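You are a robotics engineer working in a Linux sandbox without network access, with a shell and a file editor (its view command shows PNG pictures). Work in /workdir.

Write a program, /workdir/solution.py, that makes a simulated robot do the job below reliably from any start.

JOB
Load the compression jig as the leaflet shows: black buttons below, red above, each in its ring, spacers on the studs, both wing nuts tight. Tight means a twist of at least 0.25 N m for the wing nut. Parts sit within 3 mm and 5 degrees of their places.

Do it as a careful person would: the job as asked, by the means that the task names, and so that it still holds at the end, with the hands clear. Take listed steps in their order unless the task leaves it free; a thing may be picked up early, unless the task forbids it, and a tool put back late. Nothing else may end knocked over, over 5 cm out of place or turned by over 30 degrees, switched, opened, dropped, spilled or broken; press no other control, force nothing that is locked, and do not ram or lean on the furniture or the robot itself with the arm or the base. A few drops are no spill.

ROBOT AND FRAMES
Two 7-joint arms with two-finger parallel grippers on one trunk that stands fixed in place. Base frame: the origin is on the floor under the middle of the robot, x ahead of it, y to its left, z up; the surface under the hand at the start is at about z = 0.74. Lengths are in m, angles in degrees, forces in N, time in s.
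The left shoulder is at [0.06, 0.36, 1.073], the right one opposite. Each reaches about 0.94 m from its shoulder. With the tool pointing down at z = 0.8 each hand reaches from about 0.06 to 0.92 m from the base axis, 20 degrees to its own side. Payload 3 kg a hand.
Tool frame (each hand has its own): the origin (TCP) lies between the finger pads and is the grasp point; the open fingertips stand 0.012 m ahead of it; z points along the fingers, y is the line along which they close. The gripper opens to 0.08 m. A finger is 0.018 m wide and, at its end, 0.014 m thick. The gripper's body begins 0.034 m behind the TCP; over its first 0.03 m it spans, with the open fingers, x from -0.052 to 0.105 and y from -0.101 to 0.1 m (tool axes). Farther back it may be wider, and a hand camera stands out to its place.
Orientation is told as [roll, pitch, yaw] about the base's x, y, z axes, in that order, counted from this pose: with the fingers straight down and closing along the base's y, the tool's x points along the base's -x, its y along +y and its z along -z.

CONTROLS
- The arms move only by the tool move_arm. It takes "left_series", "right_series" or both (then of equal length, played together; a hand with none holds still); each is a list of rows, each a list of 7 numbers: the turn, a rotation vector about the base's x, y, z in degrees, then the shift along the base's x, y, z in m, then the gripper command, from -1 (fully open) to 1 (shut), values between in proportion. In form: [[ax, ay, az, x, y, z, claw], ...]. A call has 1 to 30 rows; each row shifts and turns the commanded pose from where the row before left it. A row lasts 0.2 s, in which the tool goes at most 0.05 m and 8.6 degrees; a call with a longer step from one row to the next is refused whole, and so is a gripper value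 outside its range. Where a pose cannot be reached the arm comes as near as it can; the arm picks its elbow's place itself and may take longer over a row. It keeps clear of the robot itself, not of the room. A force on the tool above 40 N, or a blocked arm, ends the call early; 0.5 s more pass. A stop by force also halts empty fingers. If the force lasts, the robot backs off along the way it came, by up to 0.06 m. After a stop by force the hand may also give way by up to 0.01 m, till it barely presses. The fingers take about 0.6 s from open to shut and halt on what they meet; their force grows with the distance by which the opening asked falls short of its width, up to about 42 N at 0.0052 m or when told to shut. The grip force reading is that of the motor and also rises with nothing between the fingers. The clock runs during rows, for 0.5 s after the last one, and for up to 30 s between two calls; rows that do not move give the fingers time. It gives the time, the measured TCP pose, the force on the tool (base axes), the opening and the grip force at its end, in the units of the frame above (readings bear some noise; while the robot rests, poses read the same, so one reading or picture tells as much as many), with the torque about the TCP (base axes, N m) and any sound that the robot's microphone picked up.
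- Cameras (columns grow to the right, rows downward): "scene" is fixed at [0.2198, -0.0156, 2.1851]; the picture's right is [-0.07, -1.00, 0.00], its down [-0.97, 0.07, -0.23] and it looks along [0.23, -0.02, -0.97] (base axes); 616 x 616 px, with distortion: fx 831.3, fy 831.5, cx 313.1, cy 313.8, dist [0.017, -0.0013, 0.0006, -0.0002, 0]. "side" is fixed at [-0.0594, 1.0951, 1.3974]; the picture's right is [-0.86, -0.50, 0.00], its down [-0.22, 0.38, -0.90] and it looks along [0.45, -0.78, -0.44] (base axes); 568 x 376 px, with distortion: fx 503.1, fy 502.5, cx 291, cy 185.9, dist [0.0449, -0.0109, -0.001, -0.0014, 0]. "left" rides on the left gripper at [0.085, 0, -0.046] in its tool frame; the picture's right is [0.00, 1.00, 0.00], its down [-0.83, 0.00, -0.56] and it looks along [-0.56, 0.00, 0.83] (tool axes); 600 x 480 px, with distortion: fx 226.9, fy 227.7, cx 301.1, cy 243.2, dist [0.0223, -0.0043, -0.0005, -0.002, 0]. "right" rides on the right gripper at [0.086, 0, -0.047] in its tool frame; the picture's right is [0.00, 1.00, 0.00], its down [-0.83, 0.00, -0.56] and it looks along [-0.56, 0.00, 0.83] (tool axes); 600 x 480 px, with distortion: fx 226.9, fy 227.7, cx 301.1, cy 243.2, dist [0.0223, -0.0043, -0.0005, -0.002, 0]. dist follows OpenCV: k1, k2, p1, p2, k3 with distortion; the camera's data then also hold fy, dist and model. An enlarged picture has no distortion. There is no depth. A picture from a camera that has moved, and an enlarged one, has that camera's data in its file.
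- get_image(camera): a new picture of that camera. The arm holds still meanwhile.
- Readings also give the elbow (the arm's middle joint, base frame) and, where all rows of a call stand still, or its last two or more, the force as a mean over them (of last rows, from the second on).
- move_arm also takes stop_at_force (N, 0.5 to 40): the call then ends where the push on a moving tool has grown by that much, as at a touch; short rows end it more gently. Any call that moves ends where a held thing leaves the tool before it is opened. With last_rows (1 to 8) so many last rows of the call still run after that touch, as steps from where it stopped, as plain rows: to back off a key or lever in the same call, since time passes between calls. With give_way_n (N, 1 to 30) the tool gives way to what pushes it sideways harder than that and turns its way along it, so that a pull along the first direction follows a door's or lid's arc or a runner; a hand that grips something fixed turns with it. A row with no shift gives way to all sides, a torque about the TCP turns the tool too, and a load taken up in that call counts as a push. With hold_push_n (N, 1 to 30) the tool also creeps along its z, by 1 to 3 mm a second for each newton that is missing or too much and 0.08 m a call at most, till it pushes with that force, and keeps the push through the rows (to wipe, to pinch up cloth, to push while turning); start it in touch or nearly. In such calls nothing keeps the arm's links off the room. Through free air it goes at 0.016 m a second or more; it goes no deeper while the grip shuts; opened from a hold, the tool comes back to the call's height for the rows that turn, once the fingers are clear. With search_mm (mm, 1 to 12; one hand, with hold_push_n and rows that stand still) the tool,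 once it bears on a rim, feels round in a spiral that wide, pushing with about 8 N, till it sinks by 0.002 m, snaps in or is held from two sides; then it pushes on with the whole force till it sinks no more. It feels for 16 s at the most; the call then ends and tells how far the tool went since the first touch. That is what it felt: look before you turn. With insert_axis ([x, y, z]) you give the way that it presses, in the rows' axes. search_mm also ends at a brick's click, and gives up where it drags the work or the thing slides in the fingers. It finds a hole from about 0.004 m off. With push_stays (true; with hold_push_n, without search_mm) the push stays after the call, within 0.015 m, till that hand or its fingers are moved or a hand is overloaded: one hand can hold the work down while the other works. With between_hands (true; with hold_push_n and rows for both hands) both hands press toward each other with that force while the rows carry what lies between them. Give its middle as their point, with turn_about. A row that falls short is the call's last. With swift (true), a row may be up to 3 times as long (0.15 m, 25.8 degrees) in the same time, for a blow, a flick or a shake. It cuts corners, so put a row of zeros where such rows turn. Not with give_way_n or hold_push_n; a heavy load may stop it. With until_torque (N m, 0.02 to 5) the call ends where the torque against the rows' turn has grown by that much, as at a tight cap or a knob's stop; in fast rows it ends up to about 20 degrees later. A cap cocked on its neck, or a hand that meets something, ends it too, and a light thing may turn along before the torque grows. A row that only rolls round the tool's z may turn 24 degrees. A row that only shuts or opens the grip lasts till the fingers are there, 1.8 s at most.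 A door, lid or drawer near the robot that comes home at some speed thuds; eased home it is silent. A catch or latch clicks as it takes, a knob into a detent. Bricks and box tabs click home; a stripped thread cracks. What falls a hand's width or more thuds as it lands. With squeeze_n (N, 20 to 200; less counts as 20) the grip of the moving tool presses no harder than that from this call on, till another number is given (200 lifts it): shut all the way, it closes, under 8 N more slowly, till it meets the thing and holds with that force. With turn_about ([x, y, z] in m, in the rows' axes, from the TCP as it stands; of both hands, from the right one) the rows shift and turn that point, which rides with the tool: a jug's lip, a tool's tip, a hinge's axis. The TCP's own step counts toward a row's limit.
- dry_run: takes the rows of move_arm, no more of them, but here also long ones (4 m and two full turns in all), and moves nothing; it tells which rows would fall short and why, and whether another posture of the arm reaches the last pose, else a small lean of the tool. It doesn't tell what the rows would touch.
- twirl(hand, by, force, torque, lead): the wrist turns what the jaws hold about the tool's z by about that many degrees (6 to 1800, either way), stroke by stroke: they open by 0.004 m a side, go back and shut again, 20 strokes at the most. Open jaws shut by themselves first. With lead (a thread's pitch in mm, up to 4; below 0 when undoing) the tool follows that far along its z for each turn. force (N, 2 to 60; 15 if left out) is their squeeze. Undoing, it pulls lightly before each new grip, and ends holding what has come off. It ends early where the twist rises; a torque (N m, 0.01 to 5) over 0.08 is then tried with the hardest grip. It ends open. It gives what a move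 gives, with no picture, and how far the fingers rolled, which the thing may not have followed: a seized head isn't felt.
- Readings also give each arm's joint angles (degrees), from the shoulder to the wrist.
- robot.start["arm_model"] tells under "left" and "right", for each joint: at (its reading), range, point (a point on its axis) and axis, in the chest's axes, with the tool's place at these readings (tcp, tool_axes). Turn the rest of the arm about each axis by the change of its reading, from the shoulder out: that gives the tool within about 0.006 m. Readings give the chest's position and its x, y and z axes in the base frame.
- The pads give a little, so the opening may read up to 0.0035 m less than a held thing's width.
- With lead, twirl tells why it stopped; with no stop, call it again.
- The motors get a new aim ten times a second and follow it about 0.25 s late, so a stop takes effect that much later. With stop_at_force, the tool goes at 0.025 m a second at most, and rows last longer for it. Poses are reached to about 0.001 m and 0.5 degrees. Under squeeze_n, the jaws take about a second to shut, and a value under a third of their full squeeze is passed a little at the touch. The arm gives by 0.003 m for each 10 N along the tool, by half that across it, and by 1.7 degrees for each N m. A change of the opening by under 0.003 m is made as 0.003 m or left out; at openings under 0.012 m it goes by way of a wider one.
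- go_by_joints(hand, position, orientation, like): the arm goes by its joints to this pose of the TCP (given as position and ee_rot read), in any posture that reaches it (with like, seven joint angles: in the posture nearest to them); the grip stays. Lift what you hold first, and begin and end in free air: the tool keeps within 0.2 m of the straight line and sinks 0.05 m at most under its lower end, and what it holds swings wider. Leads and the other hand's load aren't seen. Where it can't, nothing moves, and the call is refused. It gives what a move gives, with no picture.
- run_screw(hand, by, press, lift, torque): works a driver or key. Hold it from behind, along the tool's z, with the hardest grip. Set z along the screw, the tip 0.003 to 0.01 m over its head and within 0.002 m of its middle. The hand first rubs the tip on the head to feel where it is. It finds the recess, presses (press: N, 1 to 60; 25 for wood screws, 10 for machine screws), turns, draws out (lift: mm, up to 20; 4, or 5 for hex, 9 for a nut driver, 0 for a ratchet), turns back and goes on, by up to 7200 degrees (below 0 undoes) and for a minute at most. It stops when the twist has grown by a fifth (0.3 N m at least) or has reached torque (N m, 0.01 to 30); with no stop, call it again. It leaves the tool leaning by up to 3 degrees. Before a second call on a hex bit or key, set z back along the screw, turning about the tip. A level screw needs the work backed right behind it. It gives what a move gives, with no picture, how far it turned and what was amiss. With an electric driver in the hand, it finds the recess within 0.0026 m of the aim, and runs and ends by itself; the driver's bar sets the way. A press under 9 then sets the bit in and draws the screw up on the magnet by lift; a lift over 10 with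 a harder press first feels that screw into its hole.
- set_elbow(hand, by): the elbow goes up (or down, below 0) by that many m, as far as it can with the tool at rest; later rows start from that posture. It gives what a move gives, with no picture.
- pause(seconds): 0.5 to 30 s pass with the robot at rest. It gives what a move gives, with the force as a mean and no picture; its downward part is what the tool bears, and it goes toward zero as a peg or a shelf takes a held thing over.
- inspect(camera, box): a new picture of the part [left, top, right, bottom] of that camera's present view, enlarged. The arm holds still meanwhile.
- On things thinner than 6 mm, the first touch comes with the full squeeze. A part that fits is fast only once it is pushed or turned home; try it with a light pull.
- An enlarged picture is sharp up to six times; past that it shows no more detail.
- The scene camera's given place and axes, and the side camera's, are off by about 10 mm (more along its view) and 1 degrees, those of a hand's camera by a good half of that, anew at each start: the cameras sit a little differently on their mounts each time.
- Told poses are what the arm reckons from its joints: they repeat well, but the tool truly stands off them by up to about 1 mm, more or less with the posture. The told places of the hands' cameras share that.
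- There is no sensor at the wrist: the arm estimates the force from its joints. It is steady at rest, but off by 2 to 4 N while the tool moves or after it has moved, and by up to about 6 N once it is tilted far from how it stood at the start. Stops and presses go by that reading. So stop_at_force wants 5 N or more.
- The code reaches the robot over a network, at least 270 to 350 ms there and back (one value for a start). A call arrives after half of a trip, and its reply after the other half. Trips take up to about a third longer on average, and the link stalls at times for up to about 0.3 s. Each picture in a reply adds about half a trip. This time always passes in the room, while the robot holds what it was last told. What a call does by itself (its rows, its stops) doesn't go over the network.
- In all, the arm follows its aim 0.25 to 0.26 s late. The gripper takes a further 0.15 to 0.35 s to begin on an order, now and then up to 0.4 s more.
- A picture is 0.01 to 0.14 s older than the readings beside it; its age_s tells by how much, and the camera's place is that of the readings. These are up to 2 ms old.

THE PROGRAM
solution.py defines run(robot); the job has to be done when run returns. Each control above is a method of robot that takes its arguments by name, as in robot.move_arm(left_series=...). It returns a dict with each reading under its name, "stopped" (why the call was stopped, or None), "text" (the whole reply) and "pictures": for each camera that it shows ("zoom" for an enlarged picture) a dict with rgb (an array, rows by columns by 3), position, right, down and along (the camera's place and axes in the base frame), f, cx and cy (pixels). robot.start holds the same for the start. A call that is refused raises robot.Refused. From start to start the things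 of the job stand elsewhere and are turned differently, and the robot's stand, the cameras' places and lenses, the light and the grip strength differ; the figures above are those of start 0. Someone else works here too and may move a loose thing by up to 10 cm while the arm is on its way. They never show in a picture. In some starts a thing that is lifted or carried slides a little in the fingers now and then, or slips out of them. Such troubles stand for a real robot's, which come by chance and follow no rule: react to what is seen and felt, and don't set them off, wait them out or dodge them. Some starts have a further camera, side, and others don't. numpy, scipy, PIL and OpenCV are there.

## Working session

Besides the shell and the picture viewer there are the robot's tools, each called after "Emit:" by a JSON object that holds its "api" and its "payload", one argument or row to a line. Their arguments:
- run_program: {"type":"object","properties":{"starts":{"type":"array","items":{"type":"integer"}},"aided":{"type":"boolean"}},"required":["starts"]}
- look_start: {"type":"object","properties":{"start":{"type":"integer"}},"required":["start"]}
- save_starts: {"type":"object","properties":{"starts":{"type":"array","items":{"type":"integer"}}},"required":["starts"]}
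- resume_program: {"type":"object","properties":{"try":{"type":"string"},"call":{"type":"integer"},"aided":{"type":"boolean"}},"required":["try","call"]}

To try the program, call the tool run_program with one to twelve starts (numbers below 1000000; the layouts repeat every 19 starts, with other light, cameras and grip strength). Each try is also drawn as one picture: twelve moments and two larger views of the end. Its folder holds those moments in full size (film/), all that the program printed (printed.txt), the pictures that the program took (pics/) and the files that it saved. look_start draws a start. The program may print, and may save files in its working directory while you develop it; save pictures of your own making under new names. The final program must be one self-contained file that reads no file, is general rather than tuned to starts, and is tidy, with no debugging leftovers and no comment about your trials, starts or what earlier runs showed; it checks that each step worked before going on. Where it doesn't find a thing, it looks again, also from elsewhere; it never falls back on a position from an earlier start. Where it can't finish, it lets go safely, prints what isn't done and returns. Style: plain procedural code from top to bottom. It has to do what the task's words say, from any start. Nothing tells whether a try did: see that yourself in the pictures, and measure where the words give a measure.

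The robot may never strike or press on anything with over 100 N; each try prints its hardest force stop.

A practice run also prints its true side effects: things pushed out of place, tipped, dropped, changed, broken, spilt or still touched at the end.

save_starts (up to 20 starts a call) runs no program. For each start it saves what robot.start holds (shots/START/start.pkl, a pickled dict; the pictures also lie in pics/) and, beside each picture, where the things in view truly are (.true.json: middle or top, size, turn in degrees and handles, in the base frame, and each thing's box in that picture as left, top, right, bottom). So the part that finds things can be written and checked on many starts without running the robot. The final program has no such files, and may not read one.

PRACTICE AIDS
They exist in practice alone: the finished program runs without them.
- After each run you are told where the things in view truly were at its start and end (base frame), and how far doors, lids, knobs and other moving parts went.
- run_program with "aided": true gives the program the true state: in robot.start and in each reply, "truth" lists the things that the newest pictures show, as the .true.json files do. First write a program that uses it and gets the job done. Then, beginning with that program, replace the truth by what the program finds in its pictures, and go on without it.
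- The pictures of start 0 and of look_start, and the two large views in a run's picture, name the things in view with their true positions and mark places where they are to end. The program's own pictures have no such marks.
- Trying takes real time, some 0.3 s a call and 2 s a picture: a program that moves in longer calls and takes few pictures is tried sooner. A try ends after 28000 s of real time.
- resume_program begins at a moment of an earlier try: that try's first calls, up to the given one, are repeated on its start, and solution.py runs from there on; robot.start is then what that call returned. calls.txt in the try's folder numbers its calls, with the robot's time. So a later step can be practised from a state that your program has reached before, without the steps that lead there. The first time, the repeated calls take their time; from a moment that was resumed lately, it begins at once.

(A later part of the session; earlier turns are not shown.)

Emit:
{"api": "run_program", "payload": {
  "starts": [101,120,139,118,110,103,107,112],
  "aided": true
}}

```text
start 101: the program ran to its end; ended at 2297 s after 1097 calls; force stops 0; side effects: none; picture: runs/056_start101/film.png
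truly, at the start (base frame, m): compression jig middle [0.547, -0.058, 0.776], turned -77.0 degrees; spacer ring middle [0.726, 0.055, 0.745], turned 59.0 degrees; spacer ring middle [0.464, 0.053, 0.745], turned -180.0 degrees; rubber button middle [0.633, -0.167, 0.746], turned 6.0 degrees; rubber button middle [0.624, -0.355, 0.746], turned -89.0 degrees; rubber button middle [0.354, -0.198, 0.746], turned -15.0 degrees; middle plate middle [0.552, 0.173, 0.758], turned -91.0 degrees; spacer ring middle [0.434, 0.261, 0.745], turned 40.0 degrees; spacer ring middle [0.759, 0.216, 0.745], turned 26.0 degrees; rubber button middle [0.444, -0.352, 0.746], turned -73.0 degrees; rubber button middle [0.481, -0.262, 0.746], turned -82.0 degrees; rubber button middle [0.577, -0.392, 0.746], turned 180.0 degrees; top plate middle [0.632, 0.172, 0.758], turned -91.0 degrees; wing nut middle [0.57, -0.331, 0.75], turned -137.0 degrees; wing nut middle [0.582, -0.249, 0.75], turned 91.0 degrees; plate rest middle [0.592, 0.172, 0.747], turned -91.0 degrees
truly, at the end (base frame, m): compression jig middle [0.54, -0.062, 0.776], turned -76.0 degrees; spacer ring middle [0.524, 0.003, 0.763], turned 118.0 degrees; spacer ring middle [0.556, -0.126, 0.763], turned 179.0 degrees; rubber button middle [0.541, -0.061, 0.764], turned -25.0 degrees; rubber button middle [0.531, -0.027, 0.764], turned 15.0 degrees; rubber button middle [0.548, -0.095, 0.764], turned 14.0 degrees; middle plate middle [0.54, -0.062, 0.774], turned -76.0 degrees; spacer ring middle [0.524, 0.003, 0.783], turned 26.0 degrees; spacer ring middle [0.556, -0.127, 0.783], turned -3.0 degrees; rubber button middle [0.548, -0.096, 0.784], turned -14.0 degrees; rubber button middle [0.54, -0.061, 0.784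], turned -53.0 degrees; rubber button middle [0.532, -0.028, 0.784], turned -134.0 degrees; top plate middle [0.54, -0.061, 0.794], turned 104.0 degrees; wing nut middle [0.524, 0.003, 0.809], turned -62.0 degrees; wing nut middle [0.556, -0.127, 0.809], turned 56.0 degrees
The jig is loaded and both wing nuts are tight.

start 120: the program ran to its end; ended at 2453 s after 1181 calls; force stops 0; side effects: none; picture: runs/056_start120/film.png
truly, at the start (base frame, m): compression jig middle [0.547, -0.058, 0.776], turned -77.0 degrees; spacer ring middle [0.726, 0.055, 0.745], turned 59.0 degrees; spacer ring middle [0.464, 0.054, 0.745], turned -180.0 degrees; rubber button middle [0.633, -0.167, 0.746], turned 6.0 degrees; rubber button middle [0.624, -0.355, 0.746], turned -89.0 degrees; rubber button middle [0.354, -0.198, 0.746], turned -15.0 degrees; middle plate middle [0.552, 0.173, 0.758], turned -91.0 degrees; spacer ring middle [0.434, 0.261, 0.745], turned 40.0 degrees; spacer ring middle [0.759, 0.216, 0.745], turned 26.0 degrees; rubber button middle [0.444, -0.352, 0.746], turned -73.0 degrees; rubber button middle [0.481, -0.262, 0.746], turned -82.0 degrees; rubber button middle [0.577, -0.392, 0.746], turned 180.0 degrees; top plate middle [0.632, 0.172, 0.758], turned -91.0 degrees; wing nut middle [0.57, -0.331, 0.75], turned -137.0 degrees; wing nut middle [0.583, -0.249, 0.75], turned 91.0 degrees; plate rest middle [0.592, 0.172, 0.747], turned -91.0 degrees
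truly, at the end (base frame, m): compression jig middle [0.547, -0.06, 0.776], turned -72.0 degrees; spacer ring middle [0.527, 0.003, 0.763], turned 107.0 degrees; spacer ring middle [0.567, -0.124, 0.763], turned 152.0 degrees; rubber button middle [0.547, -0.06, 0.764], turned 61.0 degrees; rubber button middle [0.537, -0.026, 0.764], turned 4.0 degrees; rubber button middle [0.559, -0.093, 0.764], turned 4.0 degrees; middle plate middle [0.548, -0.061, 0.774], turned -72.0 degrees; spacer ring middle [0.527, 0.003, 0.783], turned 29.0 degrees; spacer ring middle [0.567, -0.123, 0.783], turned -1.0 degrees; rubber button middle [0.557, -0.093, 0.784], turned -26.0 degrees; rubber button middle [0.547, -0.06, 0.784], turned -29.0 degrees; rubber button middle [0.536, -0.027, 0.784], turned -147.0 degrees; top plate middle [0.547, -0.06, 0.794], turned 108.0 degrees; wing nut middle [0.527, 0.004, 0.809], turned -5.0 degrees; wing nut middle [0.568, -0.124, 0.809], turned -3.0 degrees
The jig is loaded and both wing nuts are tight.

start 139: the program ran to its end; ended at 2716 s after 1310 calls; force stops 0; side effects: none; picture: runs/056_start139/film.png
truly, at the start (base frame, m): compression jig middle [0.547, -0.058, 0.776], turned -77.0 degrees; spacer ring middle [0.726, 0.055, 0.745], turned 59.0 degrees; spacer ring middle [0.464, 0.053, 0.745], turned -180.0 degrees; rubber button middle [0.633, -0.167, 0.746], turned 6.0 degrees; rubber button middle [0.624, -0.355, 0.746], turned -89.0 degrees; rubber button middle [0.354, -0.198, 0.746], turned -15.0 degrees; middle plate middle [0.552, 0.173, 0.758], turned -91.0 degrees; spacer ring middle [0.434, 0.261, 0.745], turned 40.0 degrees; spacer ring middle [0.759, 0.216, 0.745], turned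 26.0 degrees; rubber button middle [0.444, -0.352, 0.746], turned -73.0 degrees; rubber button middle [0.481, -0.262, 0.746], turned -82.0 degrees; rubber button middle [0.577, -0.392, 0.746], turned 180.0 degrees; top plate middle [0.632, 0.172, 0.758], turned -91.0 degrees; wing nut middle [0.57, -0.331, 0.75], turned -137.0 degrees; wing nut middle [0.582, -0.249, 0.75], turned 91.0 degrees; plate rest middle [0.592, 0.172, 0.747], turned -91.0 degrees
truly, at the end (base frame, m): compression jig middle [0.543, -0.068, 0.776], turned -82.0 degrees; spacer ring middle [0.534, -0.002, 0.763], turned 111.0 degrees; spacer ring middle [0.553, -0.135, 0.763], turned 173.0 degrees; rubber button middle [0.545, -0.068, 0.764], turned -48.0 degrees; rubber button middle [0.538, -0.033, 0.764], turned 11.0 degrees; rubber button middle [0.548, -0.102, 0.764], turned 8.0 degrees; middle plate middle [0.543, -0.068, 0.774], turned -82.0 degrees; spacer ring middle [0.534, -0.003, 0.783], turned 40.0 degrees; spacer ring middle [0.552, -0.134, 0.783], turned -22.0 degrees; rubber button middle [0.539, -0.033, 0.784], turned -125.0 degrees; rubber button middle [0.543, -0.068, 0.784], turned -47.0 degrees; rubber button middle [0.548, -0.103, 0.784], turned -160.0 degrees; top plate middle [0.543, -0.068, 0.794], turned -82.0 degrees; wing nut middle [0.534, -0.002, 0.809], turned -162.0 degrees; wing nut middle [0.552, -0.135, 0.809], turned 162.0 degrees
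The jig is loaded and both wing nuts are tight.

start 118: the program ran to its end; ended at 2553 s after 1161 calls; force stops 0; side effects: none; picture: runs/056_start118/film.png
truly, at the start (base frame, m): compression jig middle [0.518, 0.0, 0.776], turned -90.0 degrees; spacer ring middle [0.603, 0.417, 0.745], turned -44.0 degrees; spacer ring middle [0.65, 0.332, 0.745], turned 156.0 degrees; rubber button middle [0.587, -0.215, 0.746], turned -1.0 degrees; rubber button middle [0.397, -0.364, 0.746], turned -14.0 degrees; rubber button middle [0.658, 0.011, 0.746], turned -37.0 degrees; middle plate middle [0.466, 0.279, 0.758], turned -114.0 degrees; spacer ring middle [0.653, 0.404, 0.745], turned -12.0 degrees; spacer ring middle [0.411, 0.027, 0.745], turned 107.0 degrees; rubber button middle [0.45, -0.104, 0.746], turned -104.0 degrees; rubber button middle [0.584, -0.378, 0.746], turned -173.0 degrees; rubber button middle [0.404, -0.299, 0.746], turned 51.0 degrees; top plate middle [0.539, 0.247, 0.758], turned -114.0 degrees; wing nut middle [0.628, -0.271, 0.75], turned -62.0 degrees; wing nut middle [0.385, -0.048, 0.75], turned 88.0 degrees; plate rest middle [0.502, 0.263, 0.747], turned -114.0 degrees
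truly, at the end (base frame, m): compression jig middle [0.513, -0.01, 0.776], turned -86.0 degrees; spacer ring middle [0.507, 0.057, 0.783], turned -70.0 degrees; spacer ring middle [0.508, 0.057, 0.763], turned 114.0 degrees; rubber button middle [0.515, -0.044, 0.764], turned 3.0 degrees; rubber button middle [0.509, 0.025, 0.764], turned 36.0 degrees; rubber button middle [0.512, -0.01, 0.764], turned -93.0 degrees; middle plate middle [0.513, -0.01, 0.774], turned -85.0 degrees; spacer ring middle [0.517, -0.076, 0.783], turned -73.0 degrees; spacer ring middle [0.517, -0.076, 0.763], turned 127.0 degrees; rubber button middle [0.513, -0.009, 0.784], turned -124.0 degrees; rubber button middle [0.509, 0.026, 0.784], turned -126.0 degrees; rubber button middle [0.515, -0.044, 0.785], turned 101.0 degrees; top plate middle [0.512, -0.009, 0.794], turned -86.0 degrees; wing nut middle [0.507, 0.057, 0.808], turned 4.0 degrees; wing nut middle [0.518, -0.076, 0.81], turned 47.0 degrees
The jig is loaded and both wing nuts are tight.

start 110: the program ran to its end; ended at 2528 s after 1159 calls; force stops 0; side effects: none; picture: runs/056_start110/film.png
truly, at the start (base frame, m): compression jig middle [0.718, 0.0, 0.776], turned -90.0 degrees; spacer ring middle [0.635, -0.067, 0.745], turned 58.0 degrees; spacer ring middle [0.724, 0.388, 0.745], turned 139.0 degrees; rubber button middle [0.692, -0.214, 0.746], turned 111.0 degrees; rubber button middle [0.549, -0.282, 0.746], turned 29.0 degrees; rubber button middle [0.536, -0.362, 0.746], turned 81.0 degrees; middle plate middle [0.772, 0.23, 0.758], turned -66.0 degrees; spacer ring middle [0.639, 0.111, 0.745], turned -120.0 degrees; spacer ring middle [0.656, 0.259, 0.745], turned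 -95.0 degrees; rubber button middle [0.807, -0.075, 0.746], turned -49.0 degrees; rubber button middle [0.635, -0.182, 0.746], turned -54.0 degrees; rubber button middle [0.679, -0.385, 0.746], turned -133.0 degrees; top plate middle [0.846, 0.262, 0.758], turned -66.0 degrees; wing nut middle [0.571, -0.055, 0.75], turned -117.0 degrees; wing nut middle [0.818, -0.192, 0.75], turned -147.0 degrees
truly, at the end (base frame, m): compression jig middle [0.729, -0.005, 0.776], turned -95.0 degrees; spacer ring middle [0.724, -0.072, 0.763], turned 129.0 degrees; spacer ring middle [0.735, 0.061, 0.783], turned 104.0 degrees; rubber button middle [0.729, -0.005, 0.764], turned -180.0 degrees; rubber button middle [0.726, -0.04, 0.764], turned 54.0 degrees; rubber button middle [0.732, 0.03, 0.764], turned 121.0 degrees; middle plate middle [0.73, -0.005, 0.774], turned -95.0 degrees; spacer ring middle [0.734, 0.061, 0.763], turned -156.0 degrees; spacer ring middle [0.724, -0.072, 0.783], turned -131.0 degrees; rubber button middle [0.731, -0.004, 0.784], turned -144.0 degrees; rubber button middle [0.726, -0.04, 0.784], turned 1.0 degrees; rubber button middle [0.733, 0.03, 0.784], turned -93.0 degrees; top plate middle [0.729, -0.005, 0.795], turned -95.0 degrees; wing nut middle [0.724, -0.072, 0.809], turned -106.0 degrees; wing nut middle [0.735, 0.061, 0.809], turned 19.0 degrees
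The jig is loaded and both wing nuts are tight.

start 103: the program ran to its end; ended at 2440 s after 1142 calls; force stops 0; side effects: none; picture: runs/056_start103/film.png
truly, at the start (base frame, m): compression jig middle [0.686, 0.068, 0.776], turned -61.0 degrees; spacer ring middle [0.519, 0.26, 0.745], turned 41.0 degrees; spacer ring middle [0.775, 0.274, 0.745], turned -72.0 degrees; rubber button middle [0.792, -0.095, 0.746], turned 78.0 degrees; rubber button middle [0.53, -0.025, 0.746], turned 35.0 degrees; rubber button middle [0.584, -0.067, 0.746], turned 94.0 degrees; middle plate middle [0.613, 0.265, 0.758], turned -90.0 degrees; spacer ring middle [0.652, 0.399, 0.745], turned -126.0 degrees; spacer ring middle [0.763, 0.354, 0.745], turned 77.0 degrees; rubber button middle [0.761, -0.199, 0.746], turned -144.0 degrees; rubber button middle [0.747, -0.323, 0.746], turned -114.0 degrees; rubber button middle [0.476, -0.163, 0.746], turned -83.0 degrees; top plate middle [0.693, 0.265, 0.758], turned -90.0 degrees; wing nut middle [0.528, -0.101, 0.75], turned -38.0 degrees; wing nut middle [0.676, -0.278, 0.75], turned 104.0 degrees; plate rest middle [0.653, 0.265, 0.747], turned -90.0 degrees
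truly, at the end (base frame, m): compression jig middle [0.675, 0.062, 0.776], turned -61.0 degrees; spacer ring middle [0.643, 0.12, 0.763], turned 40.0 degrees; spacer ring middle [0.709, 0.004, 0.763], turned -103.0 degrees; rubber button middle [0.693, 0.032, 0.764], turned 92.0 degrees; rubber button middle [0.658, 0.093, 0.764], turned 80.0 degrees; rubber button middle [0.674, 0.063, 0.764], turned 174.0 degrees; middle plate middle [0.676, 0.063, 0.774], turned -61.0 degrees; spacer ring middle [0.643, 0.12, 0.783], turned -139.0 degrees; spacer ring middle [0.709, 0.004, 0.783], turned 17.0 degrees; rubber button middle [0.677, 0.062, 0.784], turned -114.0 degrees; rubber button middle [0.658, 0.094, 0.784], turned -39.0 degrees; rubber button middle [0.693, 0.032, 0.784], turned -40.0 degrees; top plate middle [0.675, 0.061, 0.794], turned -61.0 degrees; wing nut middle [0.708, 0.004, 0.809], turned -126.0 degrees; wing nut middle [0.643, 0.121, 0.809], turned 153.0 degrees
The jig is loaded and both wing nuts are tight.

start 107: the program ran to its end; ended at 4300 s after 2078 calls; force stops 1, the hardest at 40 N; side effects: none; picture: runs/056_start107/film.png
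truly, at the start (base frame, m): compression jig middle [0.553, -0.128, 0.776], turned 41.0 degrees; spacer ring middle [0.676, -0.111, 0.745], turned 26.0 degrees; spacer ring middle [0.667, 0.246, 0.745], turned 43.0 degrees; rubber button middle [0.599, -0.405, 0.746], turned -76.0 degrees; rubber button middle [0.676, -0.249, 0.746], turned 54.0 degrees; rubber button middle [0.747, -0.023, 0.746], turned 112.0 degrees; middle plate middle [0.661, 0.116, 0.758], turned -81.0 degrees; spacer ring middle [0.733, 0.371, 0.745], turned -2.0 degrees; spacer ring middle [0.509, -0.013, 0.745], turned 166.0 degrees; rubber button middle [0.766, -0.174, 0.746], turned -152.0 degrees; rubber button middle [0.704, -0.177, 0.746], turned -160.0 degrees; rubber button middle [0.718, -0.343, 0.746], turned 59.0 degrees; top plate middle [0.74, 0.129, 0.758], turned -81.0 degrees; wing nut middle [0.934, -0.423, 0.75], turned 64.0 degrees; wing nut middle [0.565, -0.253, 0.75], turned 164.0 degrees; plate rest middle [0.701, 0.123, 0.747], turned -81.0 degrees
truly, at the end (base frame, m): compression jig middle [0.549, -0.126, 0.776], turned 39.0 degrees; spacer ring middle [0.6, -0.083, 0.763], turned 66.0 degrees; spacer ring middle [0.498, -0.168, 0.783], turned -23.0 degrees; rubber button middle [0.576, -0.103, 0.764], turned -52.0 degrees; rubber button middle [0.548, -0.126, 0.764], turned 5.0 degrees; rubber button middle [0.522, -0.147, 0.764], turned 47.0 degrees; middle plate middle [0.548, -0.126, 0.774], turned -141.0 degrees; spacer ring middle [0.6, -0.083, 0.783], turned -71.0 degrees; spacer ring middle [0.497, -0.168, 0.763], turned 115.0 degrees; rubber button middle [0.548, -0.126, 0.784], turned 141.0 degrees; rubber button middle [0.576, -0.104, 0.784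], turned -153.0 degrees; rubber button middle [0.522, -0.147, 0.784], turned -54.0 degrees; top plate middle [0.549, -0.126, 0.794], turned -141.0 degrees; wing nut middle [0.6, -0.083, 0.809], turned 27.0 degrees; wing nut middle [0.497, -0.168, 0.809], turned 149.0 degrees
The jig is loaded and both wing nuts are tight.

start 112: the program ran to its end; ended at 2528 s after 1173 calls; force stops 0; side effects: none; picture: runs/056_start112/film.png
truly, at the start (base frame, m): compression jig middle [0.622, -0.069, 0.776], turned -23.0 degrees; spacer ring middle [0.806, -0.038, 0.745], turned 169.0 degrees; spacer ring middle [0.549, 0.354, 0.745], turned -82.0 degrees; rubber button middle [0.607, -0.459, 0.746], turned -78.0 degrees; rubber button middle [0.877, -0.059, 0.746], turned 168.0 degrees; rubber button middle [0.713, -0.254, 0.746], turned 113.0 degrees; middle plate middle [0.706, 0.17, 0.758], turned -80.0 degrees; spacer ring middle [0.88, 0.093, 0.745], turned 164.0 degrees; spacer ring middle [0.567, 0.103, 0.745], turned 99.0 degrees; rubber button middle [0.807, -0.304, 0.746], turned 48.0 degrees; rubber button middle [0.772, -0.09, 0.746], turned 162.0 degrees; rubber button middle [0.791, -0.204, 0.746], turned 126.0 degrees; top plate middle [0.785, 0.184, 0.758], turned -80.0 degrees; wing nut middle [0.644, -0.281, 0.75], turned -59.0 degrees; wing nut middle [0.886, -0.258, 0.75], turned 96.0 degrees; plate rest middle [0.746, 0.177, 0.747], turned -80.0 degrees
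truly, at the end (base frame, m): compression jig middle [0.615, -0.071, 0.776], turned -29.0 degrees; spacer ring middle [0.673, -0.104, 0.763], turned -159.0 degrees; spacer ring middle [0.557, -0.039, 0.783], turned -93.0 degrees; rubber button middle [0.585, -0.054, 0.764], turned 43.0 degrees; rubber button middle [0.646, -0.088, 0.764], turned -147.0 degrees; rubber button middle [0.615, -0.071, 0.764], turned 145.0 degrees; middle plate middle [0.615, -0.07, 0.774], turned -29.0 degrees; spacer ring middle [0.673, -0.103, 0.783], turned -152.0 degrees; spacer ring middle [0.556, -0.04, 0.763], turned 161.0 degrees; rubber button middle [0.584, -0.053, 0.784], turned 125.0 degrees; rubber button middle [0.615, -0.071, 0.784], turned -167.0 degrees; rubber button middle [0.646, -0.087, 0.784], turned 172.0 degrees; top plate middle [0.615, -0.071, 0.794], turned -28.0 degrees; wing nut middle [0.674, -0.103, 0.809], turned -34.0 degrees; wing nut middle [0.556, -0.039, 0.809], turned -159.0 degrees
The jig is loaded and both wing nuts are tight.
```

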